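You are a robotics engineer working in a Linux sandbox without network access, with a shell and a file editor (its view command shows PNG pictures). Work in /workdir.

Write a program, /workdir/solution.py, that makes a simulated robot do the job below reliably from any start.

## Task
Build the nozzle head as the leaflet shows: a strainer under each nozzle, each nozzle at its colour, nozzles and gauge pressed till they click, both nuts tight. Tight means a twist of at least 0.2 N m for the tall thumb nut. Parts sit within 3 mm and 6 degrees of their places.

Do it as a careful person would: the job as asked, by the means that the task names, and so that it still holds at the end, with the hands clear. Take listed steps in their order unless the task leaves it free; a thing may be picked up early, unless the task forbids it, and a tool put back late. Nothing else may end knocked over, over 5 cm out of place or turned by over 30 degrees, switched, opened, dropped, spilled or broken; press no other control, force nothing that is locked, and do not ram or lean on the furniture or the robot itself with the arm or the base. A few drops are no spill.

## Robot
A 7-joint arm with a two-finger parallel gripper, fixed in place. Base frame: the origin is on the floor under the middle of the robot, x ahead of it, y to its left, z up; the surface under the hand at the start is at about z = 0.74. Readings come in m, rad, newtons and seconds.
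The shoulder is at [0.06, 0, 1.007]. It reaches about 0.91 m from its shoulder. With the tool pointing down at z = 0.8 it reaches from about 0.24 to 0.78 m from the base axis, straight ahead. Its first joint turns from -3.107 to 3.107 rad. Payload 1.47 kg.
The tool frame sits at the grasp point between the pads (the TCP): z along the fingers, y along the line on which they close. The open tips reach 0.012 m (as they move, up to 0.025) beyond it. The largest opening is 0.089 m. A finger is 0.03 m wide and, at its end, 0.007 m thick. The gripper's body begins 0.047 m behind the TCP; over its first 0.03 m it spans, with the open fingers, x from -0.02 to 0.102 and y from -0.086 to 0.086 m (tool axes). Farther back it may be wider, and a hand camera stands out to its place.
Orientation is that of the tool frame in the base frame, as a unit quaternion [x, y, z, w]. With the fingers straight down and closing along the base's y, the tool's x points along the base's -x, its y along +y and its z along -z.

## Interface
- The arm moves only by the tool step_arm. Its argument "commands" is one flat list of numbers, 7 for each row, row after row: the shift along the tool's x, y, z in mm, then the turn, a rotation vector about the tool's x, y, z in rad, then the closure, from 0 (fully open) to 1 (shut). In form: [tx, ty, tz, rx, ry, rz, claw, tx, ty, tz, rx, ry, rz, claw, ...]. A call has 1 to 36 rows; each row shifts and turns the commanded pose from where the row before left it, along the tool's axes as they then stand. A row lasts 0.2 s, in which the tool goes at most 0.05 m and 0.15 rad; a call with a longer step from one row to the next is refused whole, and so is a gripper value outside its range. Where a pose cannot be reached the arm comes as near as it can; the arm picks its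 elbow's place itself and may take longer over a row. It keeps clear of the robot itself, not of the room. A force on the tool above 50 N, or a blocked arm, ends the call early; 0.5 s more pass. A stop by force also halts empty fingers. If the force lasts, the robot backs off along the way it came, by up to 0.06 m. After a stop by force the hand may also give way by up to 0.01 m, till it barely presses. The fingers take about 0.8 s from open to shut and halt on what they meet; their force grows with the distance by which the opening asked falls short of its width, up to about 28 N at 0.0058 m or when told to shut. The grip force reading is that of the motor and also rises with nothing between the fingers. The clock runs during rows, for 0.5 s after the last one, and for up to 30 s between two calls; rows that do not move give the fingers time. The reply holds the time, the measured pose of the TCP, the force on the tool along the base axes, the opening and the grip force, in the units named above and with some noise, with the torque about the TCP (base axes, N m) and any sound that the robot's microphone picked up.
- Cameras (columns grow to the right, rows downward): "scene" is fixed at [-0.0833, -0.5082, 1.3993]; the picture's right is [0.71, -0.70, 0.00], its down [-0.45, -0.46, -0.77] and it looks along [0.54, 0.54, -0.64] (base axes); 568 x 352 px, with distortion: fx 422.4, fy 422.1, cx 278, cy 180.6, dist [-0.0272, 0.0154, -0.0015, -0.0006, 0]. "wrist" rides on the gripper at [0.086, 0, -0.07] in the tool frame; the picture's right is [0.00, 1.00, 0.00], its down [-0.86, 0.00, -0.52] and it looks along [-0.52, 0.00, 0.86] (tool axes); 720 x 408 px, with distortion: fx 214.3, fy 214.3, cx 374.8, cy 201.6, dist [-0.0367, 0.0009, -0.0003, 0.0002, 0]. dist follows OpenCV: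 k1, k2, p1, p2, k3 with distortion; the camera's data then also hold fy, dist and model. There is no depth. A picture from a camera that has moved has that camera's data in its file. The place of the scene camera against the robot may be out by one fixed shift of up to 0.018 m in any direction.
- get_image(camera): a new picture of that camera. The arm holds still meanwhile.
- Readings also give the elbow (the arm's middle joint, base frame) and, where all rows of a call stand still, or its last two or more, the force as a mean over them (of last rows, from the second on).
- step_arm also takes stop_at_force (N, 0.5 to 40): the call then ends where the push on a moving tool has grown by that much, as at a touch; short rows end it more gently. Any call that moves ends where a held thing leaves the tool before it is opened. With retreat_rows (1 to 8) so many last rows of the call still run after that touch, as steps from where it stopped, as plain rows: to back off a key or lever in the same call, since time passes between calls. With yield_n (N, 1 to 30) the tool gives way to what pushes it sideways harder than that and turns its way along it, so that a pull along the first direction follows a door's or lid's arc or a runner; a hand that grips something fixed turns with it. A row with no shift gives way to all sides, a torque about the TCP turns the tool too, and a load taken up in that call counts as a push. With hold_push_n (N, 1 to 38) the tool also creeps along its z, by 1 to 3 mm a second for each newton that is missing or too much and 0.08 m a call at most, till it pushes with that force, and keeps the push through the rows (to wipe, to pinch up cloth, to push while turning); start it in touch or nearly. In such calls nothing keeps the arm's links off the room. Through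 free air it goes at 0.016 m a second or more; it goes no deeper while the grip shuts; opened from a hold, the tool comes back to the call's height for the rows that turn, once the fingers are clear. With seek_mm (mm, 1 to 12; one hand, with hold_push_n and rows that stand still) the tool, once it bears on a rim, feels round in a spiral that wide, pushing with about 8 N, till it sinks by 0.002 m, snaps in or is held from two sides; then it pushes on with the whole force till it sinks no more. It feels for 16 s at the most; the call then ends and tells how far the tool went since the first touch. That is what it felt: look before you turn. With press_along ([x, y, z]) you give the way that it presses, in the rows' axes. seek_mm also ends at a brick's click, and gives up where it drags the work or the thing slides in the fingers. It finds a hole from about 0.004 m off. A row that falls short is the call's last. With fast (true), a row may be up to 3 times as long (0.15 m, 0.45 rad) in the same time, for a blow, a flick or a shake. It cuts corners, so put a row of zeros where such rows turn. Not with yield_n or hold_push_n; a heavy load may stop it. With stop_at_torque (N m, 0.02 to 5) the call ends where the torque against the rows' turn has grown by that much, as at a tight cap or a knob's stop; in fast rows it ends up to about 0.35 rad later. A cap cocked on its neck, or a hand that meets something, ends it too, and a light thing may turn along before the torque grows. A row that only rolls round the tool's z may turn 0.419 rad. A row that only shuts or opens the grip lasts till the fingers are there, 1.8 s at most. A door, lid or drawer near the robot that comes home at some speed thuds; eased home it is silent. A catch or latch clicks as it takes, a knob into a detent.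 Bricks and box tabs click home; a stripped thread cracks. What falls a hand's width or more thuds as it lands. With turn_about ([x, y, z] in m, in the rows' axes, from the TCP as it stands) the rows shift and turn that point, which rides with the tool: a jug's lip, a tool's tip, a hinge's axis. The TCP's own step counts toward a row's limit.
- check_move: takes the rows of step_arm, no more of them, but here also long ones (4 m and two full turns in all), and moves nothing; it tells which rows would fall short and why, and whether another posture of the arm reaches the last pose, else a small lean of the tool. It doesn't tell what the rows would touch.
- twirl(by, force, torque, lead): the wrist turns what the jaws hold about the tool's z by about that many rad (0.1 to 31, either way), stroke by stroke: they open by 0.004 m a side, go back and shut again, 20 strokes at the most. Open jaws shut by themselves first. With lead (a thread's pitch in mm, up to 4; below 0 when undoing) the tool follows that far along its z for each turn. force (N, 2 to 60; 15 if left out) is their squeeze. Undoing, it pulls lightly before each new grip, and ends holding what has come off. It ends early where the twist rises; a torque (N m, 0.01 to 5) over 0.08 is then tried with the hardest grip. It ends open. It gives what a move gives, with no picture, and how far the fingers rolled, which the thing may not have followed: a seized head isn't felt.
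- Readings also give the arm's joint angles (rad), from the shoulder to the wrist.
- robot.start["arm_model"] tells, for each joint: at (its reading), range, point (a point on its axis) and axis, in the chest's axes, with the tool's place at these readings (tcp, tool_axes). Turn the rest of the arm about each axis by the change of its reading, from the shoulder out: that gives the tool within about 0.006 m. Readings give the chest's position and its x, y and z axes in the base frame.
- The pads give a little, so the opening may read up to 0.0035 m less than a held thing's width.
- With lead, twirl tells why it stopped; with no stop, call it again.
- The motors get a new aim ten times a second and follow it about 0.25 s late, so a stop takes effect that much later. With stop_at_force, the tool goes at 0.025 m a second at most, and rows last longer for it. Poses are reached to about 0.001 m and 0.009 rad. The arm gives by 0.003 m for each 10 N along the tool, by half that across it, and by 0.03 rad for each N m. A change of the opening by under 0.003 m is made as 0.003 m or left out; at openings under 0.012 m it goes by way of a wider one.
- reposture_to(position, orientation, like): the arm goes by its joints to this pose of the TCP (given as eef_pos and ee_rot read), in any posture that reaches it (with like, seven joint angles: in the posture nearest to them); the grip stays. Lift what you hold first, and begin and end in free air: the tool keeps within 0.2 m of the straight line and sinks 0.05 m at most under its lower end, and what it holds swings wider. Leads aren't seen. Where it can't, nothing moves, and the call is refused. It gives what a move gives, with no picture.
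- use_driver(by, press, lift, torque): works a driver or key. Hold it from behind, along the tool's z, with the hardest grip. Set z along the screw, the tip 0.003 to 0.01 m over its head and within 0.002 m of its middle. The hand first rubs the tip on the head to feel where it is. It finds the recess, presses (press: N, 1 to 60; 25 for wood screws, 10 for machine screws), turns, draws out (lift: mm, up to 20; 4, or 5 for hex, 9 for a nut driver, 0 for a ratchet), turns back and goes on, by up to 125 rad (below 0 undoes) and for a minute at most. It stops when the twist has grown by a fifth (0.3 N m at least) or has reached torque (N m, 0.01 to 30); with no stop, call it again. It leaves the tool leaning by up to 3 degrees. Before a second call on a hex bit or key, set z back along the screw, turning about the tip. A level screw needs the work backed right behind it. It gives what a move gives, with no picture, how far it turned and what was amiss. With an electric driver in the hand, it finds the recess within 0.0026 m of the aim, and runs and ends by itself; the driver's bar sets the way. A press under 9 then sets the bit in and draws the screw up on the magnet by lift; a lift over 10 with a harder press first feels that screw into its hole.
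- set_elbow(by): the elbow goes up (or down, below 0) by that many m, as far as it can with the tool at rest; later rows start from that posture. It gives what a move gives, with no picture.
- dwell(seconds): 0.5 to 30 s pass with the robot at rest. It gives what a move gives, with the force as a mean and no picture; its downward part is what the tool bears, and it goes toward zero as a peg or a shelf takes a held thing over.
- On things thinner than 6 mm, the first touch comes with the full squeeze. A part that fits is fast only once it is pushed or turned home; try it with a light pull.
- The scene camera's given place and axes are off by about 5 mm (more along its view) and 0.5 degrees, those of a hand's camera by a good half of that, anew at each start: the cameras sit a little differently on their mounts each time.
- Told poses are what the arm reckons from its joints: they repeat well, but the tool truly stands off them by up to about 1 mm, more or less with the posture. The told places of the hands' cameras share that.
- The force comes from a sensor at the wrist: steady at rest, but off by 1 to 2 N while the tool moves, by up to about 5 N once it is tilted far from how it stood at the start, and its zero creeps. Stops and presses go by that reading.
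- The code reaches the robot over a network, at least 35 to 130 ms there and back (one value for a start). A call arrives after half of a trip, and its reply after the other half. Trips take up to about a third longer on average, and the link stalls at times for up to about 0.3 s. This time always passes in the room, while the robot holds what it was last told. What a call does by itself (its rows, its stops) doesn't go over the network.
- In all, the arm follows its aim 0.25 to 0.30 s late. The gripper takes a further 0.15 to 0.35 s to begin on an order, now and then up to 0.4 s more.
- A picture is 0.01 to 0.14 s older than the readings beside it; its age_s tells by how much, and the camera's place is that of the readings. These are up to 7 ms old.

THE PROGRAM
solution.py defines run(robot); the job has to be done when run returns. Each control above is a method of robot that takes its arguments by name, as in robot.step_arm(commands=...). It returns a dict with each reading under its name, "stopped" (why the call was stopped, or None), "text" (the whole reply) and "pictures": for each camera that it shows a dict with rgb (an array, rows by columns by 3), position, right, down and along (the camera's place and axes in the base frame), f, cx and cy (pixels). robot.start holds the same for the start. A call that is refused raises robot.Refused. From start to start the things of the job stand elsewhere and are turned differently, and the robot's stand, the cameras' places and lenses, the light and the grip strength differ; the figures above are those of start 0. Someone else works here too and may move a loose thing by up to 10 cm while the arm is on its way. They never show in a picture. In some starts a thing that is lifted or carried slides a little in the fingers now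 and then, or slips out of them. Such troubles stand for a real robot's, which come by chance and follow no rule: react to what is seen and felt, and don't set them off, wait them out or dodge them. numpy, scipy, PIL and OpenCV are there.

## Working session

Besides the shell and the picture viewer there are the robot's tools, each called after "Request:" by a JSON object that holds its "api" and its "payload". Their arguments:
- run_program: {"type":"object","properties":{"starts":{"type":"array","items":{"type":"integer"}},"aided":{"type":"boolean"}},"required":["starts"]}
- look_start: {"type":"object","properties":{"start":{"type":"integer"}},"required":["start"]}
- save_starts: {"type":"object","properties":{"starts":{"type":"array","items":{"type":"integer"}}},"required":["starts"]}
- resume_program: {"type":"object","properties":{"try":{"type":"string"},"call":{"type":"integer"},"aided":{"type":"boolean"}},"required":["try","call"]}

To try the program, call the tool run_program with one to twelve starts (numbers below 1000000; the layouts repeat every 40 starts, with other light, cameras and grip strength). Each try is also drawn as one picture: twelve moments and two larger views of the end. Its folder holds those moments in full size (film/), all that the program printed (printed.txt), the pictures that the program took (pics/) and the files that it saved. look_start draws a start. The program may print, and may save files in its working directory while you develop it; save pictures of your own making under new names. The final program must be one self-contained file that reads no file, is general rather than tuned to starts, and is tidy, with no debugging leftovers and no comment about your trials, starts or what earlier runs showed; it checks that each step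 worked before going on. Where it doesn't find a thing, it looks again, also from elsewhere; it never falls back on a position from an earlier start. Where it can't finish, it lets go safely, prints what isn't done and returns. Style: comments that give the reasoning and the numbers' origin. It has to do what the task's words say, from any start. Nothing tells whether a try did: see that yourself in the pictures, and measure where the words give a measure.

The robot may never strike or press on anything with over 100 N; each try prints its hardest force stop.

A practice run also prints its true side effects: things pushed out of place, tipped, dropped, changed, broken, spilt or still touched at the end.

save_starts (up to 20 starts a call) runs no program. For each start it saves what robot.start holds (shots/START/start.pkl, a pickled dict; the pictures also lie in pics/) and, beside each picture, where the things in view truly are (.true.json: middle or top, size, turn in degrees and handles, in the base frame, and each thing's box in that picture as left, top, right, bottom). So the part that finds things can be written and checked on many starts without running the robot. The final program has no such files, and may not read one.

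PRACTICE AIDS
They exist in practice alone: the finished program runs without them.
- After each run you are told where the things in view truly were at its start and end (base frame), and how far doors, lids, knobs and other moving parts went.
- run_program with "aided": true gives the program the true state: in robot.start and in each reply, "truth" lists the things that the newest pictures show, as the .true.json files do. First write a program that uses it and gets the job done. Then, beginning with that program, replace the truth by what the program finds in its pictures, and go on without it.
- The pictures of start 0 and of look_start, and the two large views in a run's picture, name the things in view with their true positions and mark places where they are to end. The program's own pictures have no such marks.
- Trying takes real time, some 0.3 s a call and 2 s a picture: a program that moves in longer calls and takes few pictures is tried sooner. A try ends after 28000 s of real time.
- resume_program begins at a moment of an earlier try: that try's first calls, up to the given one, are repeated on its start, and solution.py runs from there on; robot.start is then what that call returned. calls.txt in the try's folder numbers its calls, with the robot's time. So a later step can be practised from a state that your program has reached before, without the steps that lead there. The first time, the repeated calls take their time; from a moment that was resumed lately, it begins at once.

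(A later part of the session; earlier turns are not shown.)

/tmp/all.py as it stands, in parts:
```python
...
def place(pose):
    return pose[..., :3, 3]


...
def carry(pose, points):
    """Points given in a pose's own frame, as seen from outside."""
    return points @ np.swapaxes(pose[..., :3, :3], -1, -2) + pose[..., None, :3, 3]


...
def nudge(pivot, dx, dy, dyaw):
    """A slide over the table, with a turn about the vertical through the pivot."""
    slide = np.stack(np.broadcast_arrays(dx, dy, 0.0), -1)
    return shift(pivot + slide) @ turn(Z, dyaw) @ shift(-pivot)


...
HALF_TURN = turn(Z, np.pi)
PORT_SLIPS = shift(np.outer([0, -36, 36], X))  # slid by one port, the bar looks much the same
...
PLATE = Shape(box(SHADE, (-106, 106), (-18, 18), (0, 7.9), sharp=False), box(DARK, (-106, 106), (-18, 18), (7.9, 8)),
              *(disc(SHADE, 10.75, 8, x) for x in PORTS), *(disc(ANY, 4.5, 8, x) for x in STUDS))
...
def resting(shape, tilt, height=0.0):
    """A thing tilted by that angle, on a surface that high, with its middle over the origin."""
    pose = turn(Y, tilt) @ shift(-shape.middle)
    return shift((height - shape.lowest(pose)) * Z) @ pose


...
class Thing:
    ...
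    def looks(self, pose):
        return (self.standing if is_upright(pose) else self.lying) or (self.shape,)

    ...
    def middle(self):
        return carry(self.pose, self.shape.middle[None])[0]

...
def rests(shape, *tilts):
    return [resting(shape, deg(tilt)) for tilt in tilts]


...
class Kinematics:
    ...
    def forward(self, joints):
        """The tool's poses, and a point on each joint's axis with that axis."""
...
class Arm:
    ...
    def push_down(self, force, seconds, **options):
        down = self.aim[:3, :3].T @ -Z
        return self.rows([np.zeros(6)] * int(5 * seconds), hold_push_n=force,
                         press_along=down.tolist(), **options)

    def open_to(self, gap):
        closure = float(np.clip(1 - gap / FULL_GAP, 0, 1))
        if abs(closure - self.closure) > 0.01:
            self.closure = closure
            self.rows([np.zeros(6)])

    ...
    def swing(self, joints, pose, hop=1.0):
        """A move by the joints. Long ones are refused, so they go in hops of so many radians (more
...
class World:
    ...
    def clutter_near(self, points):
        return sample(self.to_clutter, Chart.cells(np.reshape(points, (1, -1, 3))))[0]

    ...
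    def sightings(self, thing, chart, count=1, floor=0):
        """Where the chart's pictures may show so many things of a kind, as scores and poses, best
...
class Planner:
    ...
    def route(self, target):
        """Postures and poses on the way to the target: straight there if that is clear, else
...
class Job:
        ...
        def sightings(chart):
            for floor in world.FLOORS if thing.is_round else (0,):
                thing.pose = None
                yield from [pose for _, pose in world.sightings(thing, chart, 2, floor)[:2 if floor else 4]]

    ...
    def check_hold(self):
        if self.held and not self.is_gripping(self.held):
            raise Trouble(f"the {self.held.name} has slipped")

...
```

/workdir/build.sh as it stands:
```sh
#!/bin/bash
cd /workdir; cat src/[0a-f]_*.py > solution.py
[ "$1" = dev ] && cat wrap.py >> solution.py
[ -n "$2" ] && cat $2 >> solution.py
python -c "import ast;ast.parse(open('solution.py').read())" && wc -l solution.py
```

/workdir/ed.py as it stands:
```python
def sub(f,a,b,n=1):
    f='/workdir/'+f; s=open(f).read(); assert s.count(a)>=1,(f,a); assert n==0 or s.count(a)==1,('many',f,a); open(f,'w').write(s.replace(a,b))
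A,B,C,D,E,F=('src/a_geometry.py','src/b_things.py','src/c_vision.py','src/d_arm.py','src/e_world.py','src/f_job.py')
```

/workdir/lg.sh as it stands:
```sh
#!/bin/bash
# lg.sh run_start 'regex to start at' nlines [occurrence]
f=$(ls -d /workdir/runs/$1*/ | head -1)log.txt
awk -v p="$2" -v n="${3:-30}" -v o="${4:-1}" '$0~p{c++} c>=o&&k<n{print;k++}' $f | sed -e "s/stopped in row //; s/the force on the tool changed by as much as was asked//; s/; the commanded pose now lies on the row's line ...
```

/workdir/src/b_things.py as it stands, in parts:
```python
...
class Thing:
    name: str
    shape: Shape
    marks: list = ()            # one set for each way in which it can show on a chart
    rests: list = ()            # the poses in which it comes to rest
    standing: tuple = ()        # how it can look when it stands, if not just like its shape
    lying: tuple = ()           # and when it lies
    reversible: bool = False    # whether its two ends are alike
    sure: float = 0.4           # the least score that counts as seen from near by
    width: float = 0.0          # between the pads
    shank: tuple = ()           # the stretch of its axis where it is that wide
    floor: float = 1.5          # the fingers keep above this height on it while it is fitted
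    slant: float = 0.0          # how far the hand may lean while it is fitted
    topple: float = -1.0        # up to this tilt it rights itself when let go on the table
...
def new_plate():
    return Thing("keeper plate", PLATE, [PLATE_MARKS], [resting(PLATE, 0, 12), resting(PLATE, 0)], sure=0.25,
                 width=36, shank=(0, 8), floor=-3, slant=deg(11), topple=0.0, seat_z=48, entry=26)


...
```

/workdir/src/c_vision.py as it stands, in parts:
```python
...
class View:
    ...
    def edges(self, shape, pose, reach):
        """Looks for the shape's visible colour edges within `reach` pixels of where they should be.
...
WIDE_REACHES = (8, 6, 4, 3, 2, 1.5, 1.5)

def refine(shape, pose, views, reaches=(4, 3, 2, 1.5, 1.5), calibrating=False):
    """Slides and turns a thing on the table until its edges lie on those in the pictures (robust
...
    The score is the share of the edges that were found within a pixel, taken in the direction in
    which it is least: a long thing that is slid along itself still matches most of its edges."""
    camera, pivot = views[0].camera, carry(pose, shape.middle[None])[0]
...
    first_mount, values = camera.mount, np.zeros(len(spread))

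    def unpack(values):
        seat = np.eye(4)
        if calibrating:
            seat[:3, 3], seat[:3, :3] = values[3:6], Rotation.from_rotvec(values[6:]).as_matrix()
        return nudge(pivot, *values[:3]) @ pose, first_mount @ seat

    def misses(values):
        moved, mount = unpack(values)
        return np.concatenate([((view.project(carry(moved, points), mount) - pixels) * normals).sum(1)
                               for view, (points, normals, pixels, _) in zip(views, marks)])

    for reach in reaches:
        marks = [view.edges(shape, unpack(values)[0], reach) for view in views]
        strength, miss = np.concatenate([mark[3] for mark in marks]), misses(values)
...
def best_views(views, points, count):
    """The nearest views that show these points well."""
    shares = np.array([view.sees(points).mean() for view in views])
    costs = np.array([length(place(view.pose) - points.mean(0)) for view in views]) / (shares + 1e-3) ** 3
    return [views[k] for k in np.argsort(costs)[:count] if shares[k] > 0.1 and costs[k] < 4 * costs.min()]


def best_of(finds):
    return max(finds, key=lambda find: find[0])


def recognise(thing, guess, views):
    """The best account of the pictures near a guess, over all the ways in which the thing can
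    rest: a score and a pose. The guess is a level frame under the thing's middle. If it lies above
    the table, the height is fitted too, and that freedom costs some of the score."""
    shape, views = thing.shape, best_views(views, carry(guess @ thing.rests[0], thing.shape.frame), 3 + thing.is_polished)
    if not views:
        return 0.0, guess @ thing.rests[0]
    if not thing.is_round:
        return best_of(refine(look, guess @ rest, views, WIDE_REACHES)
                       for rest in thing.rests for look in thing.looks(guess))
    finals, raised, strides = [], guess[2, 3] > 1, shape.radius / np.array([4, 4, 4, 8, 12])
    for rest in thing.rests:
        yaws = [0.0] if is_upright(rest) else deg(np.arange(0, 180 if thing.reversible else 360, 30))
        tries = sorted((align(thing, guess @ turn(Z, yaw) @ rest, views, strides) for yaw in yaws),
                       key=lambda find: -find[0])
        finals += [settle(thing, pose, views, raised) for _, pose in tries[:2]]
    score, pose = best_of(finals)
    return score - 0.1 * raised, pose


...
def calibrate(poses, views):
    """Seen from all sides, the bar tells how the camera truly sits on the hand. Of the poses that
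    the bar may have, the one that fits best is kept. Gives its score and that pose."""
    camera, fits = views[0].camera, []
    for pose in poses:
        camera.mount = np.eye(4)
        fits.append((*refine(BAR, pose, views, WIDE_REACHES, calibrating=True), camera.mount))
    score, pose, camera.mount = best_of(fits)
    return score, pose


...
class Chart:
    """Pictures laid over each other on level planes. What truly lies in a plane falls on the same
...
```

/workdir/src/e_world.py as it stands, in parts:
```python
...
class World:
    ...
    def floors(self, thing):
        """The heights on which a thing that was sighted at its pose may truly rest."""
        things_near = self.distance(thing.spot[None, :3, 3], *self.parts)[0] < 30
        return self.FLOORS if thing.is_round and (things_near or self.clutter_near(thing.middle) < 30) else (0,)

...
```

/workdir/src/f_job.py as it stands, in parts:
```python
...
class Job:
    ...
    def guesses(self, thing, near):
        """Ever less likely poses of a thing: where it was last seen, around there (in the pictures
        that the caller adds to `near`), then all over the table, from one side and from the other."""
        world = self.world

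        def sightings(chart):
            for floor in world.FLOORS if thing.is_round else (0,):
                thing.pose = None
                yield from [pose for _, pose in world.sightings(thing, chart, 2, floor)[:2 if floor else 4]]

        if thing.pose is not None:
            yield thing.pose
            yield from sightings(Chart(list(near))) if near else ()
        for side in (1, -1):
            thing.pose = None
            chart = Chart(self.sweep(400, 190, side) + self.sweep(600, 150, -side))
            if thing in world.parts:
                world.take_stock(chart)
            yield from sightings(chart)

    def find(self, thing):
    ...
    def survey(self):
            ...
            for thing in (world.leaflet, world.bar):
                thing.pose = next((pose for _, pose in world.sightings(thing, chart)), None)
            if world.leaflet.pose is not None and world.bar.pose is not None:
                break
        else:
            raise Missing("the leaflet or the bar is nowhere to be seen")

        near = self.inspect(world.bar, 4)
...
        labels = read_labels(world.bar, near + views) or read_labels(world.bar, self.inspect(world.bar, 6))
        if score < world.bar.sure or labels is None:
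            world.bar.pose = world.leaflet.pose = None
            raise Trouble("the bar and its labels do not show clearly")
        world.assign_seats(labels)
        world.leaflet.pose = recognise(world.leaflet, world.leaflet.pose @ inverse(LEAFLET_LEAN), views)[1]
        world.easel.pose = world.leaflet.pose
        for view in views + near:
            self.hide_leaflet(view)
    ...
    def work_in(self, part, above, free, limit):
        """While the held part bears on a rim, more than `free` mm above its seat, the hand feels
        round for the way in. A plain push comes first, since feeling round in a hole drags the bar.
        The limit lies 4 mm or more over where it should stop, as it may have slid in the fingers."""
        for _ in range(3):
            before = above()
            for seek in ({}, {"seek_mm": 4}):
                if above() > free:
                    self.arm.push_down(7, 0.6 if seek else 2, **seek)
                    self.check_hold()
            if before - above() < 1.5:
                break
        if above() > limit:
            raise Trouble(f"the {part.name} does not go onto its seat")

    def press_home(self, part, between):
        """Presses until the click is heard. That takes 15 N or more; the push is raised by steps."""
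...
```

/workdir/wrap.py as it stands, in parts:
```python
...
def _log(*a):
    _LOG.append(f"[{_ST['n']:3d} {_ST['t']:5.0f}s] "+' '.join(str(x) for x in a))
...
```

```bash
cd /workdir && ./lg.sh 025_start5 '===== gauge' 62; grep -E 'hold_push_n.: 7' runs/025_start[57]/log.txt | sed -e 's/.*txt://; s/step_arm//; s/.hold_push_n.: 7//; s/row 3: it sank and bears again, or is held from two sides/sank/' | tr -s ' ' | cut -c1-100 | paste - - | head -24
```

```text
[561 1308s] ===== gauge 146.0
[570 1322s] recognise gauge f0 0.71 at [363. -42. 20.] tilt 0 err [ 0.9 -0.8 -0.5] ttilt 0
[570 1322s] refresh
[570 1322s] plan_fitting 0.8 (0, 0)
[573 1330s] follow gauge 0.47 moved [-0. -0.1 0. ] at [363. -42. 20.] tilt 0 err [ 0.8 -1. -0.5] ttilt 0
[577 1336s] lift [ 0. 0. 40.]
[581 1340s] follow bar 0.69 moved [-0.2 -0.3 0. ] at [378. 164. 36.] tilt 0 err [ 0.7 -0.5 0.5] ttilt 0 dyaw -0.1
[583 1346s] stop3 | row 8: [] z 103.2 gap 39.9 F [-1. -0. 0.]
[583 1346s] touch above 11.7
[584 1349s] step_arm {'hold_push_n': 7} | None [] z 103.0 gap 39.9 F [-3. -2. 5.]
[585 1366s] step_arm {'hold_push_n': 7, 'seek_mm': 4} | None [] z 102.5 gap 39.9 F [ 1. -4. 7.]
[585 1366s] !!! Trying again: the gauge does not go onto its seat.
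[585 1366s] recover
[590 1375s] stop3 | row 6: [] z 33.8 gap 39.3 F [-1. -0. 0.]
[590 1375s] let go
[592 1378s] ===== gauge 146.0
[604 1393s] recognise gauge f0 0.64 at [376. -44. 15.] tilt 56 err [ 0.1 -0.7 0.5] ttilt 56 dyaw 130.4
[604 1393s] refresh
[604 1393s] plan_fitting 2.2 (32, -24)
[607 1401s] follow gauge 0.56 moved [-1.7 -1.6 0. ] at [374. -45. 15.] tilt 56 err [-1.6 -2.4 0.5] ttilt 56 dyaw 141.4
[611 1407s] lift [ 0. 0. 40.]
[613 1411s] reposture_to {} | the held thing left the tool [] z 123.4 gap 0.0 F [1. 1. 1.]
[613 1411s] !!! Trying again: the held thing left the tool; the commanded pose is now the measured one.
[613 1411s] recover
[614 1412s] ===== gauge 146.0
[626 1429s] recognise gauge f0 0.02 at [363. 25. 15.] tilt 56 err [-70.9 92. -5.5] ttilt 180 dyaw 152.5
[626 1429s] sightings gauge [(0.28, 272, 180, 20), (0.27, 440, 637, 20), (0.22, 217, 256, 20)]
[638 1472s] recognise gauge f0 0.28 at [269. 152. 28.] tilt 0 err [-164.6 219.5 7.5] ttilt 180
[638 1472s] recognise gauge f16 0.19 at [278. 150. 35.] tilt 56 err [-156.3 216.7 14.8] ttilt 180 dyaw -113.7
[638 1472s] recognise gauge f44 0.09 at [260. 158. 59.] tilt 90 err [-174. 225.3 39.2] ttilt 180 dyaw 154.1
[651 1502s] recognise gauge f0 0.00 at [407. 610. 15.] tilt 56 err [-26.5 677.2 -5.5] ttilt 180 dyaw 14.3
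[664 1524s] recognise gauge f0 0.07 at [217. 230. 28.] tilt 0 err [-217.1 296.9 7.5] ttilt 180
[664 1524s] sightings gauge []
[664 1524s] sightings gauge [(0.22, 271, 131, 60)]
[676 1572s] recognise gauge f0 0.35 at [271. 147. 28.] tilt 0 err [-162.7 213.9 7.5] ttilt 180
[676 1572s] recognise gauge f16 0.14 at [271. 150. 37.] tilt 0 err [-162.6 217.2 16.8] ttilt 180
[676 1572s] recognise gauge f44 0.08 at [262. 162. 51.] tilt 56 err [-172.3 229.5 31.3] ttilt 180 dyaw 103.5
[713 1616s] sightings gauge [(0.29, 796, -373, 20), (0.25, 819, -161, 20), (0.24, 797, -403, 20), (0.23, 780, -343, 20)]
[713 1616s] sightings gauge [(0.61, 434, -68, 20), (0.29, 796, -373, 20), (0.25, 819, -161, 20), (0.24, 797, -403, 20), (0.23, 780, -343, 20)]
[728 1670s] recognise gauge f0 0.61 at [434. -68. 20.] tilt 180 err [ 0.3 -0.5 -0.5] ttilt 180
[728 1670s] refresh
[728 1670s] plan_fitting inf None
[728 1670s] plan_staging 10.3 (-58, 32)
[732 1681s] follow gauge 0.48 moved [ 1. -0.7 0. ] at [435. -68. 20.] tilt 180 err [ 1.3 -1.3 -0.5] ttilt 180
[736 1688s] lift [ 0. 0. 40.]
[741 1697s] stop3 | row 7: [] z 30.9 gap 39.9 F [-0. -0. 0.]
[741 1697s] let go
[743 1700s] ===== gauge 146.0
[752 1710s] recognise gauge f0 0.67 at [408. -55. 20.] tilt 90 err [ 0.2 -0.9 0. ] ttilt 90 dyaw 89.9
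[752 1710s] refresh
[752 1710s] plan_fitting 3.6 (32, -58)
[756 1720s] follow gauge 0.76 moved [-0.7 -1. 0. ] at [407. -56. 20.] tilt 90 err [-0.5 -1.9 0. ] ttilt 90 dyaw 89.9
[760 1726s] lift [ 0. 0. 40.]
[765 1734s] follow bar 0.47 moved [-1.3 -0.8 0. ] at [376. 163. 36.] tilt 0 err [0.3 0.7 0.5] ttilt 0 dyaw -0.2
[768 1741s] stop3 | row 8: [] z 97.7 gap 39.6 F [-1. -0. -1.]
[768 1741s] touch above 11.5
[769 1744s] step_arm {'hold_push_n': 7} | None [] z 86.7 gap 39.6 F [ 2. -4. 7.]
[769 1744s] after seek above 0.5
[769 1744s] let go
[772 1747s] follow bar 0.54 moved [0.6 0.1 0. ] at [377. 163. 36.] tilt 0 err [1. 0.9 0.5] ttilt 0 dyaw -0.1
[772 1747s] follow gauge 0.51 moved [0.9 1.6 0. ] at [250. 149. 66.] tilt 0 err [ 1.8 2. -1.5] ttilt 0
[772 1747s] height_on_seat gauge 0
[ 87 157s] {} | None [] z 86.3 gap 11.6 F [-1. -0. 0.]	[ 88 164s] {, 'seek_mm': 4} | sank [] z 75.1 gap 11.6 F [-1. -1. 1.]
[110 196s] {} | None [] z 74.9 gap 12.1 F [-3. -2. 7.]	[239 436s] {} | None [] z 80.7 gap 20.1 F [-3. -2. 7.]
[282 510s] {} | None [] z 82.8 gap 20.1 F [-3. -2. 6.]	[357 632s] {} | None [] z 81.5 gap 20.1 F [-3. -1. 7.]
[481 856s] {} | None [] z 72.1 gap 36.0 F [-3. -1. 6.]	[501 889s] {} | None [] z 107.7 gap 25.7 F [-4. -1. 6.]
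[502 898s] {, 'seek_mm': 4} | sank [] z 100.6 gap 25.7 F [ 1. 2. -1.]	[542 1120s] {} | None [] z 101.7 gap 25.7 F [-3. -1. 5.]
[584 1349s] {} | None [] z 103.0 gap 39.9 F [-3. -2. 5.]	[585 1366s] {, 'seek_mm': 4} | None [] z 102.5 gap 39.9 F [ 1. -4. 7.]
[769 1744s] {} | None [] z 86.7 gap 39.6 F [ 2. -4. 7.]	[ 67 130s] {} | None [] z 74.8 gap 12.0 F [-4. -2. 8.]
[ 89 160s] {} | None [] z 74.2 gap 12.0 F [-2. 1. 8.]	[114 209s] {} | None [] z 78.1 gap 12.0 F [2. 2. 2.]
[288 507s] {} | None [] z 81.7 gap 19.9 F [-5. -1. 7.]	[422 733s] {} | None [] z 99.8 gap 36.0 F [-1. 0. 5.]
[423 738s] {, 'seek_mm': 4} | sank [] z 78.2 gap 36.0 F [ 0. -0. 1.]	[424 741s] {} | None [] z 78.2 gap 36.0 F [-2. -1. 5.]
[425 746s] {, 'seek_mm': 4} | sank [] z 77.8 gap 36.0 F [-1. -1. 1.]	[484 1026s] {} | None [] z 109.0 gap 25.7 F [-2. -0. 6.]
[485 1028s] {, 'seek_mm': 4} | sank [] z 101.6 gap 25.7 F [-0. -0. 2.]	[527 1256s] {} | None [] z 104.3 gap 39.1 F [-3. -0. 6.]
[528 1260s] {, 'seek_mm': 4} | sank [] z 93.3 gap 39.1 F [-0. 0. 2.]	
```

```bash
cd /workdir && cat > e4.py <<'EOF'
from ed import *
sub(C,'''def refine(shape, pose, views, reaches=(4, 3, 2, 1.5, 1.5), calibrating=False):
    """Slides and turns a thing on the table until its edges lie on those in the pictures (robust
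    Gauss-Newton). When calibrating, the camera's seat is fitted too. Gives a score and the pose.
    The score is the share of the edges that were found within a pixel, taken in the direction in
    which it is least: a long thing that is slid along itself still matches most of its edges."""
    camera, pivot = views[0].camera, carry(pose, shape.middle[None])[0]
    spread = np.array([5, 5, max(0.05, 5 / shape.radius)] + ([4, 4, 4, 0.01, 0.01, 0.01] if calibrating else []))
    first_mount, values = camera.mount, np.zeros(len(spread))

    def unpack(values):
        seat = np.eye(4)
        if calibrating:
            seat[:3, 3], seat[:3, :3] = values[3:6], Rotation.from_rotvec(values[6:]).as_matrix()
        return nudge(pivot, *values[:3]) @ pose, first_mount @ seat
''','''def refine(shape, pose, views, reaches=(4, 3, 2, 1.5, 1.5), also=None):
    """Slides and turns a thing on the table until its edges lie on those in the pictures (robust
    Gauss-Newton). It can also fit the thing's height and "tilt", or the camera's "mount". Gives a
    score and the pose. The score is the share of the edges that were found within a pixel, taken in
    the direction in which it is least: a long thing that is slid along itself still matches most."""
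    camera, pivot = views[0].camera, carry(pose, shape.middle[None])[0]
    more = {None: [], "tilt": [1, 1, 10, 0.15, 0.1, 0.01], "mount": [4, 4, 4, 0.01, 0.01, 0.01]}[also]
    spread = np.array([5, 5, max(0.05, 5 / shape.radius), *more])
    first_mount, values = camera.mount, np.zeros(len(spread))

    def unpack(values):
        moved, change = nudge(pivot, *values[:3]) @ pose, np.eye(4)
        if also:
            change[:3, 3], change[:3, :3] = values[3:6], Rotation.from_rotvec(values[6:]).as_matrix()
        return (moved @ change, first_mount) if also == "tilt" else (moved, first_mount @ change)
''')
sub(C,"WIDE_REACHES, calibrating=True)",'WIDE_REACHES, "mount")')
sub(C,'''    shape, views = thing.shape, best_views(views, carry(guess @ thing.rests[0], thing.shape.frame), 3 + thing.is_polished)
    if not views:
        return 0.0, guess @ thing.rests[0]
    if not thing.is_round:
        return best_of(refine(look, guess @ rest, views, WIDE_REACHES)
                       for rest in thing.rests for look in thing.looks(guess))
    finals, raised, strides = [], guess[2, 3] > 1, shape.radius / np.array([4, 4, 4, 8, 12])
''','''    shape, raised = thing.shape, guess[2, 3] > 1
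    views = best_views(views, carry(guess @ thing.rests[0], shape.frame), 3 + thing.is_polished)
    if not views:
        return 0.0, guess @ thing.rests[0]
    if not thing.is_round:
        finals = [refine(look, guess @ rest, views, WIDE_REACHES) for rest in thing.rests for look in thing.looks(guess)]
        if raised or best_of(finals)[0] < 0.5:
            for propped in thing.propped:
                score, pose = refine(shape, guess @ propped, views, (14, 10, *WIDE_REACHES), "tilt")
                finals.append((score - 0.15, pose))
        return best_of(finals)
    finals, strides = [], shape.radius / np.array([4, 4, 4, 8, 12])
''')
sub(B,'''    standing: tuple = ()  ''','''    propped: list = ()          # poses in which it may roughly lie if it falls on something
    standing: tuple = ()  ''')
sub(B,'''[resting(PLATE, 0, 12), resting(PLATE, 0)], sure=0.25,
''','''[resting(PLATE, 0, 12), resting(PLATE, 0)],
                 propped=rests(PLATE, -20, -8, 8, 20) + [resting(PLATE, 0, 25)], sure=0.3,
''')
sub(E,"return self.FLOORS if thing.is_round and (things_near or self.clutter_near(thing.middle) < 30) else (0,)",
      "return self.FLOORS if thing in self.parts and (things_near or self.clutter_near(thing.middle) < 30) else (0,)")
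sub(F,'''        def sightings(chart):
            for floor in world.FLOORS if thing.is_round else (0,):
                thing.pose = None
                yield from [pose for _, pose in world.sightings(thing, chart, 2, floor)[:2 if floor else 4]]
''','''        def sightings(chart, least):
            for floor in world.FLOORS if thing in world.parts else (0,):
                thing.pose = None
                finds = world.sightings(thing, chart, 2, floor)[:2 if floor else 4]
                yield from [pose for score, pose in finds if score > least * thing.sure]
''')
sub(F,"sightings(Chart(list(near))) if near","sightings(Chart(list(near)), 0.8) if near")
sub(F,'''        for side in (1, -1):
            thing.pose = None
            chart =''','''        for side, least in ((1, 0.7), (-1, 0.5)):
            thing.pose = None
            chart =''')
sub(F,"            yield from sightings(chart)\n","            yield from sightings(chart, least)\n")
sub(F,'''        if above() > limit:
            raise''','''        if above() > limit:
            self.arm.push_down(14, 2)  # a part that sits askew in the fingers binds, and this rights it
        if above() > limit:
            raise''')
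sub(F,'''        score, world.bar.pose = calibrate([*world.bar.pose @ PORT_SLIPS, *world.bar.pose @ HALF_TURN @ PORT_SLIPS], near)
''','''        score, world.bar.pose = calibrate(world.bar.pose @ np.vstack([PORT_SLIPS, HALF_TURN @ PORT_SLIPS]), near)
''')
EOF
python e4.py; sed -n '/^def recognise/,/^def follow/p' src/c_vision.py | awk 'length>120'; cat > chaos.py <<'EOF'

# ---- dev: drops on purpose, to practise the recoveries ----
_CH={'n':0,'done':set(),'rng':None}
_travel=Job.travel
def _chaos(job,pose):
    part=job.held
    if _CH['rng'] is None: _CH['rng']=np.random.default_rng(int(abs(job.world.column.pose[0,0]*1e5*job.arm.kinematics.zero[6]))+int(_tm.time())%1000)
    rng=_CH['rng']
    if part and id(part) not in _CH['done'] and _CH['n']<6 and rng.random()<{'plate':.85,'nut':.4,'gauge':.4,'nozzle':.12,'strainer':.25}[part.name.split()[-1]]:
        _CH['done'].add(id(part)); _CH['n']+=1
        stops=job.planner.route(pose)
        for j,s in stops[:-1]: job.arm.swing(j,s)
        f=min(1,rng.uniform(.15,1.15)); j=job.arm.joints+f*(stops[-1][0]-job.arm.joints)
        job.arm.swing(j,job.arm.kinematics.forward(j[None])[0][0])
        _log('DROP',part.name,'f %.2f'%f,place(job.arm.pose).round(0))
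        job.arm.open_to(part.width+8); job.arm.open_to(0); job.check_hold()
    _travel(job,pose)
Job.travel=_chaos
EOF
./build.sh dev chaos.py
```

```text
        finals = [refine(look, guess @ rest, views, WIDE_REACHES) for rest in thing.rests for look in thing.looks(guess)]
1925 solution.py
```

```bash
cd /workdir && python - <<'EOF'
from ed import *
sub(C,'''        finals = [refine(look, guess @ rest, views, WIDE_REACHES) for rest in thing.rests for look in thing.looks(guess)]
''','''        finals = [refine(look, guess @ rest, views, WIDE_REACHES)
                  for rest in thing.rests for look in thing.looks(guess)]
''')
EOF
export OMP_NUM_THREADS=1 OPENBLAS_NUM_THREADS=1; cat t34.py | head -30; (python t34.py 024_start5 024_start3 & python t34.py 024_start35 024_start28; wait) 2>&1 | cut -c1-260; ./build.sh dev chaos.py
```

```text
from dev import *
import sys
for run in sys.argv[1:]:
    t0=time.time(); r,w,ch=survey(run); w.take_stock(ch); w.map_clutter()
    out=[]; dep=w.depth(w.worktop); mind=999
    for p in w.parts:
        c=[t for t in r.T if p.name in t['name'] and 'block' not in t['name'] and 'rest' not in t['name']]
        for t in c: mind=min(mind,sample(dep,Chart.cells(from_base(t['centre'])[None,None]))[0,0])
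        if p.pose is None: out.append(p.name+' NONE'); continue
        t=min(c,key=lambda t:length(from_base(t['centre'])-p.middle)); e=length(from_base(t['centre'])-p.middle)
        tilt=np.degrees(np.arccos(np.clip(p.pose[2,2],-1,1)))
        if e>4 or abs(tilt-t['tilt'])>10: out.append('%s e%.0f t%.0f/%.0f %s'%(p.name,e,tilt,t['tilt'],p.middle.round()))
    l=[t for t in r.T if t['name']=='leaflet']
    print(run,'%.0fs'%(time.time()-t0),'leaf %.2f'%r.lsc,l and (place(w.leaflet.pose)-place(tpose(l[0]))).round(0),'worktop margin %.0f'%mind,out,flush=True)
024_start35 148s leaf 0.54 [ 0. -1.  0.] worktop margin 56 []
024_start5 149s leaf 0.48 [3. 2. 0.] worktop margin 43 []
024_start3 127s leaf 0.39 [-1.  0.  0.] worktop margin 42 []
024_start28 138s leaf 0.64 [1. 3. 0.] worktop margin 37 []
1926 solution.py
```

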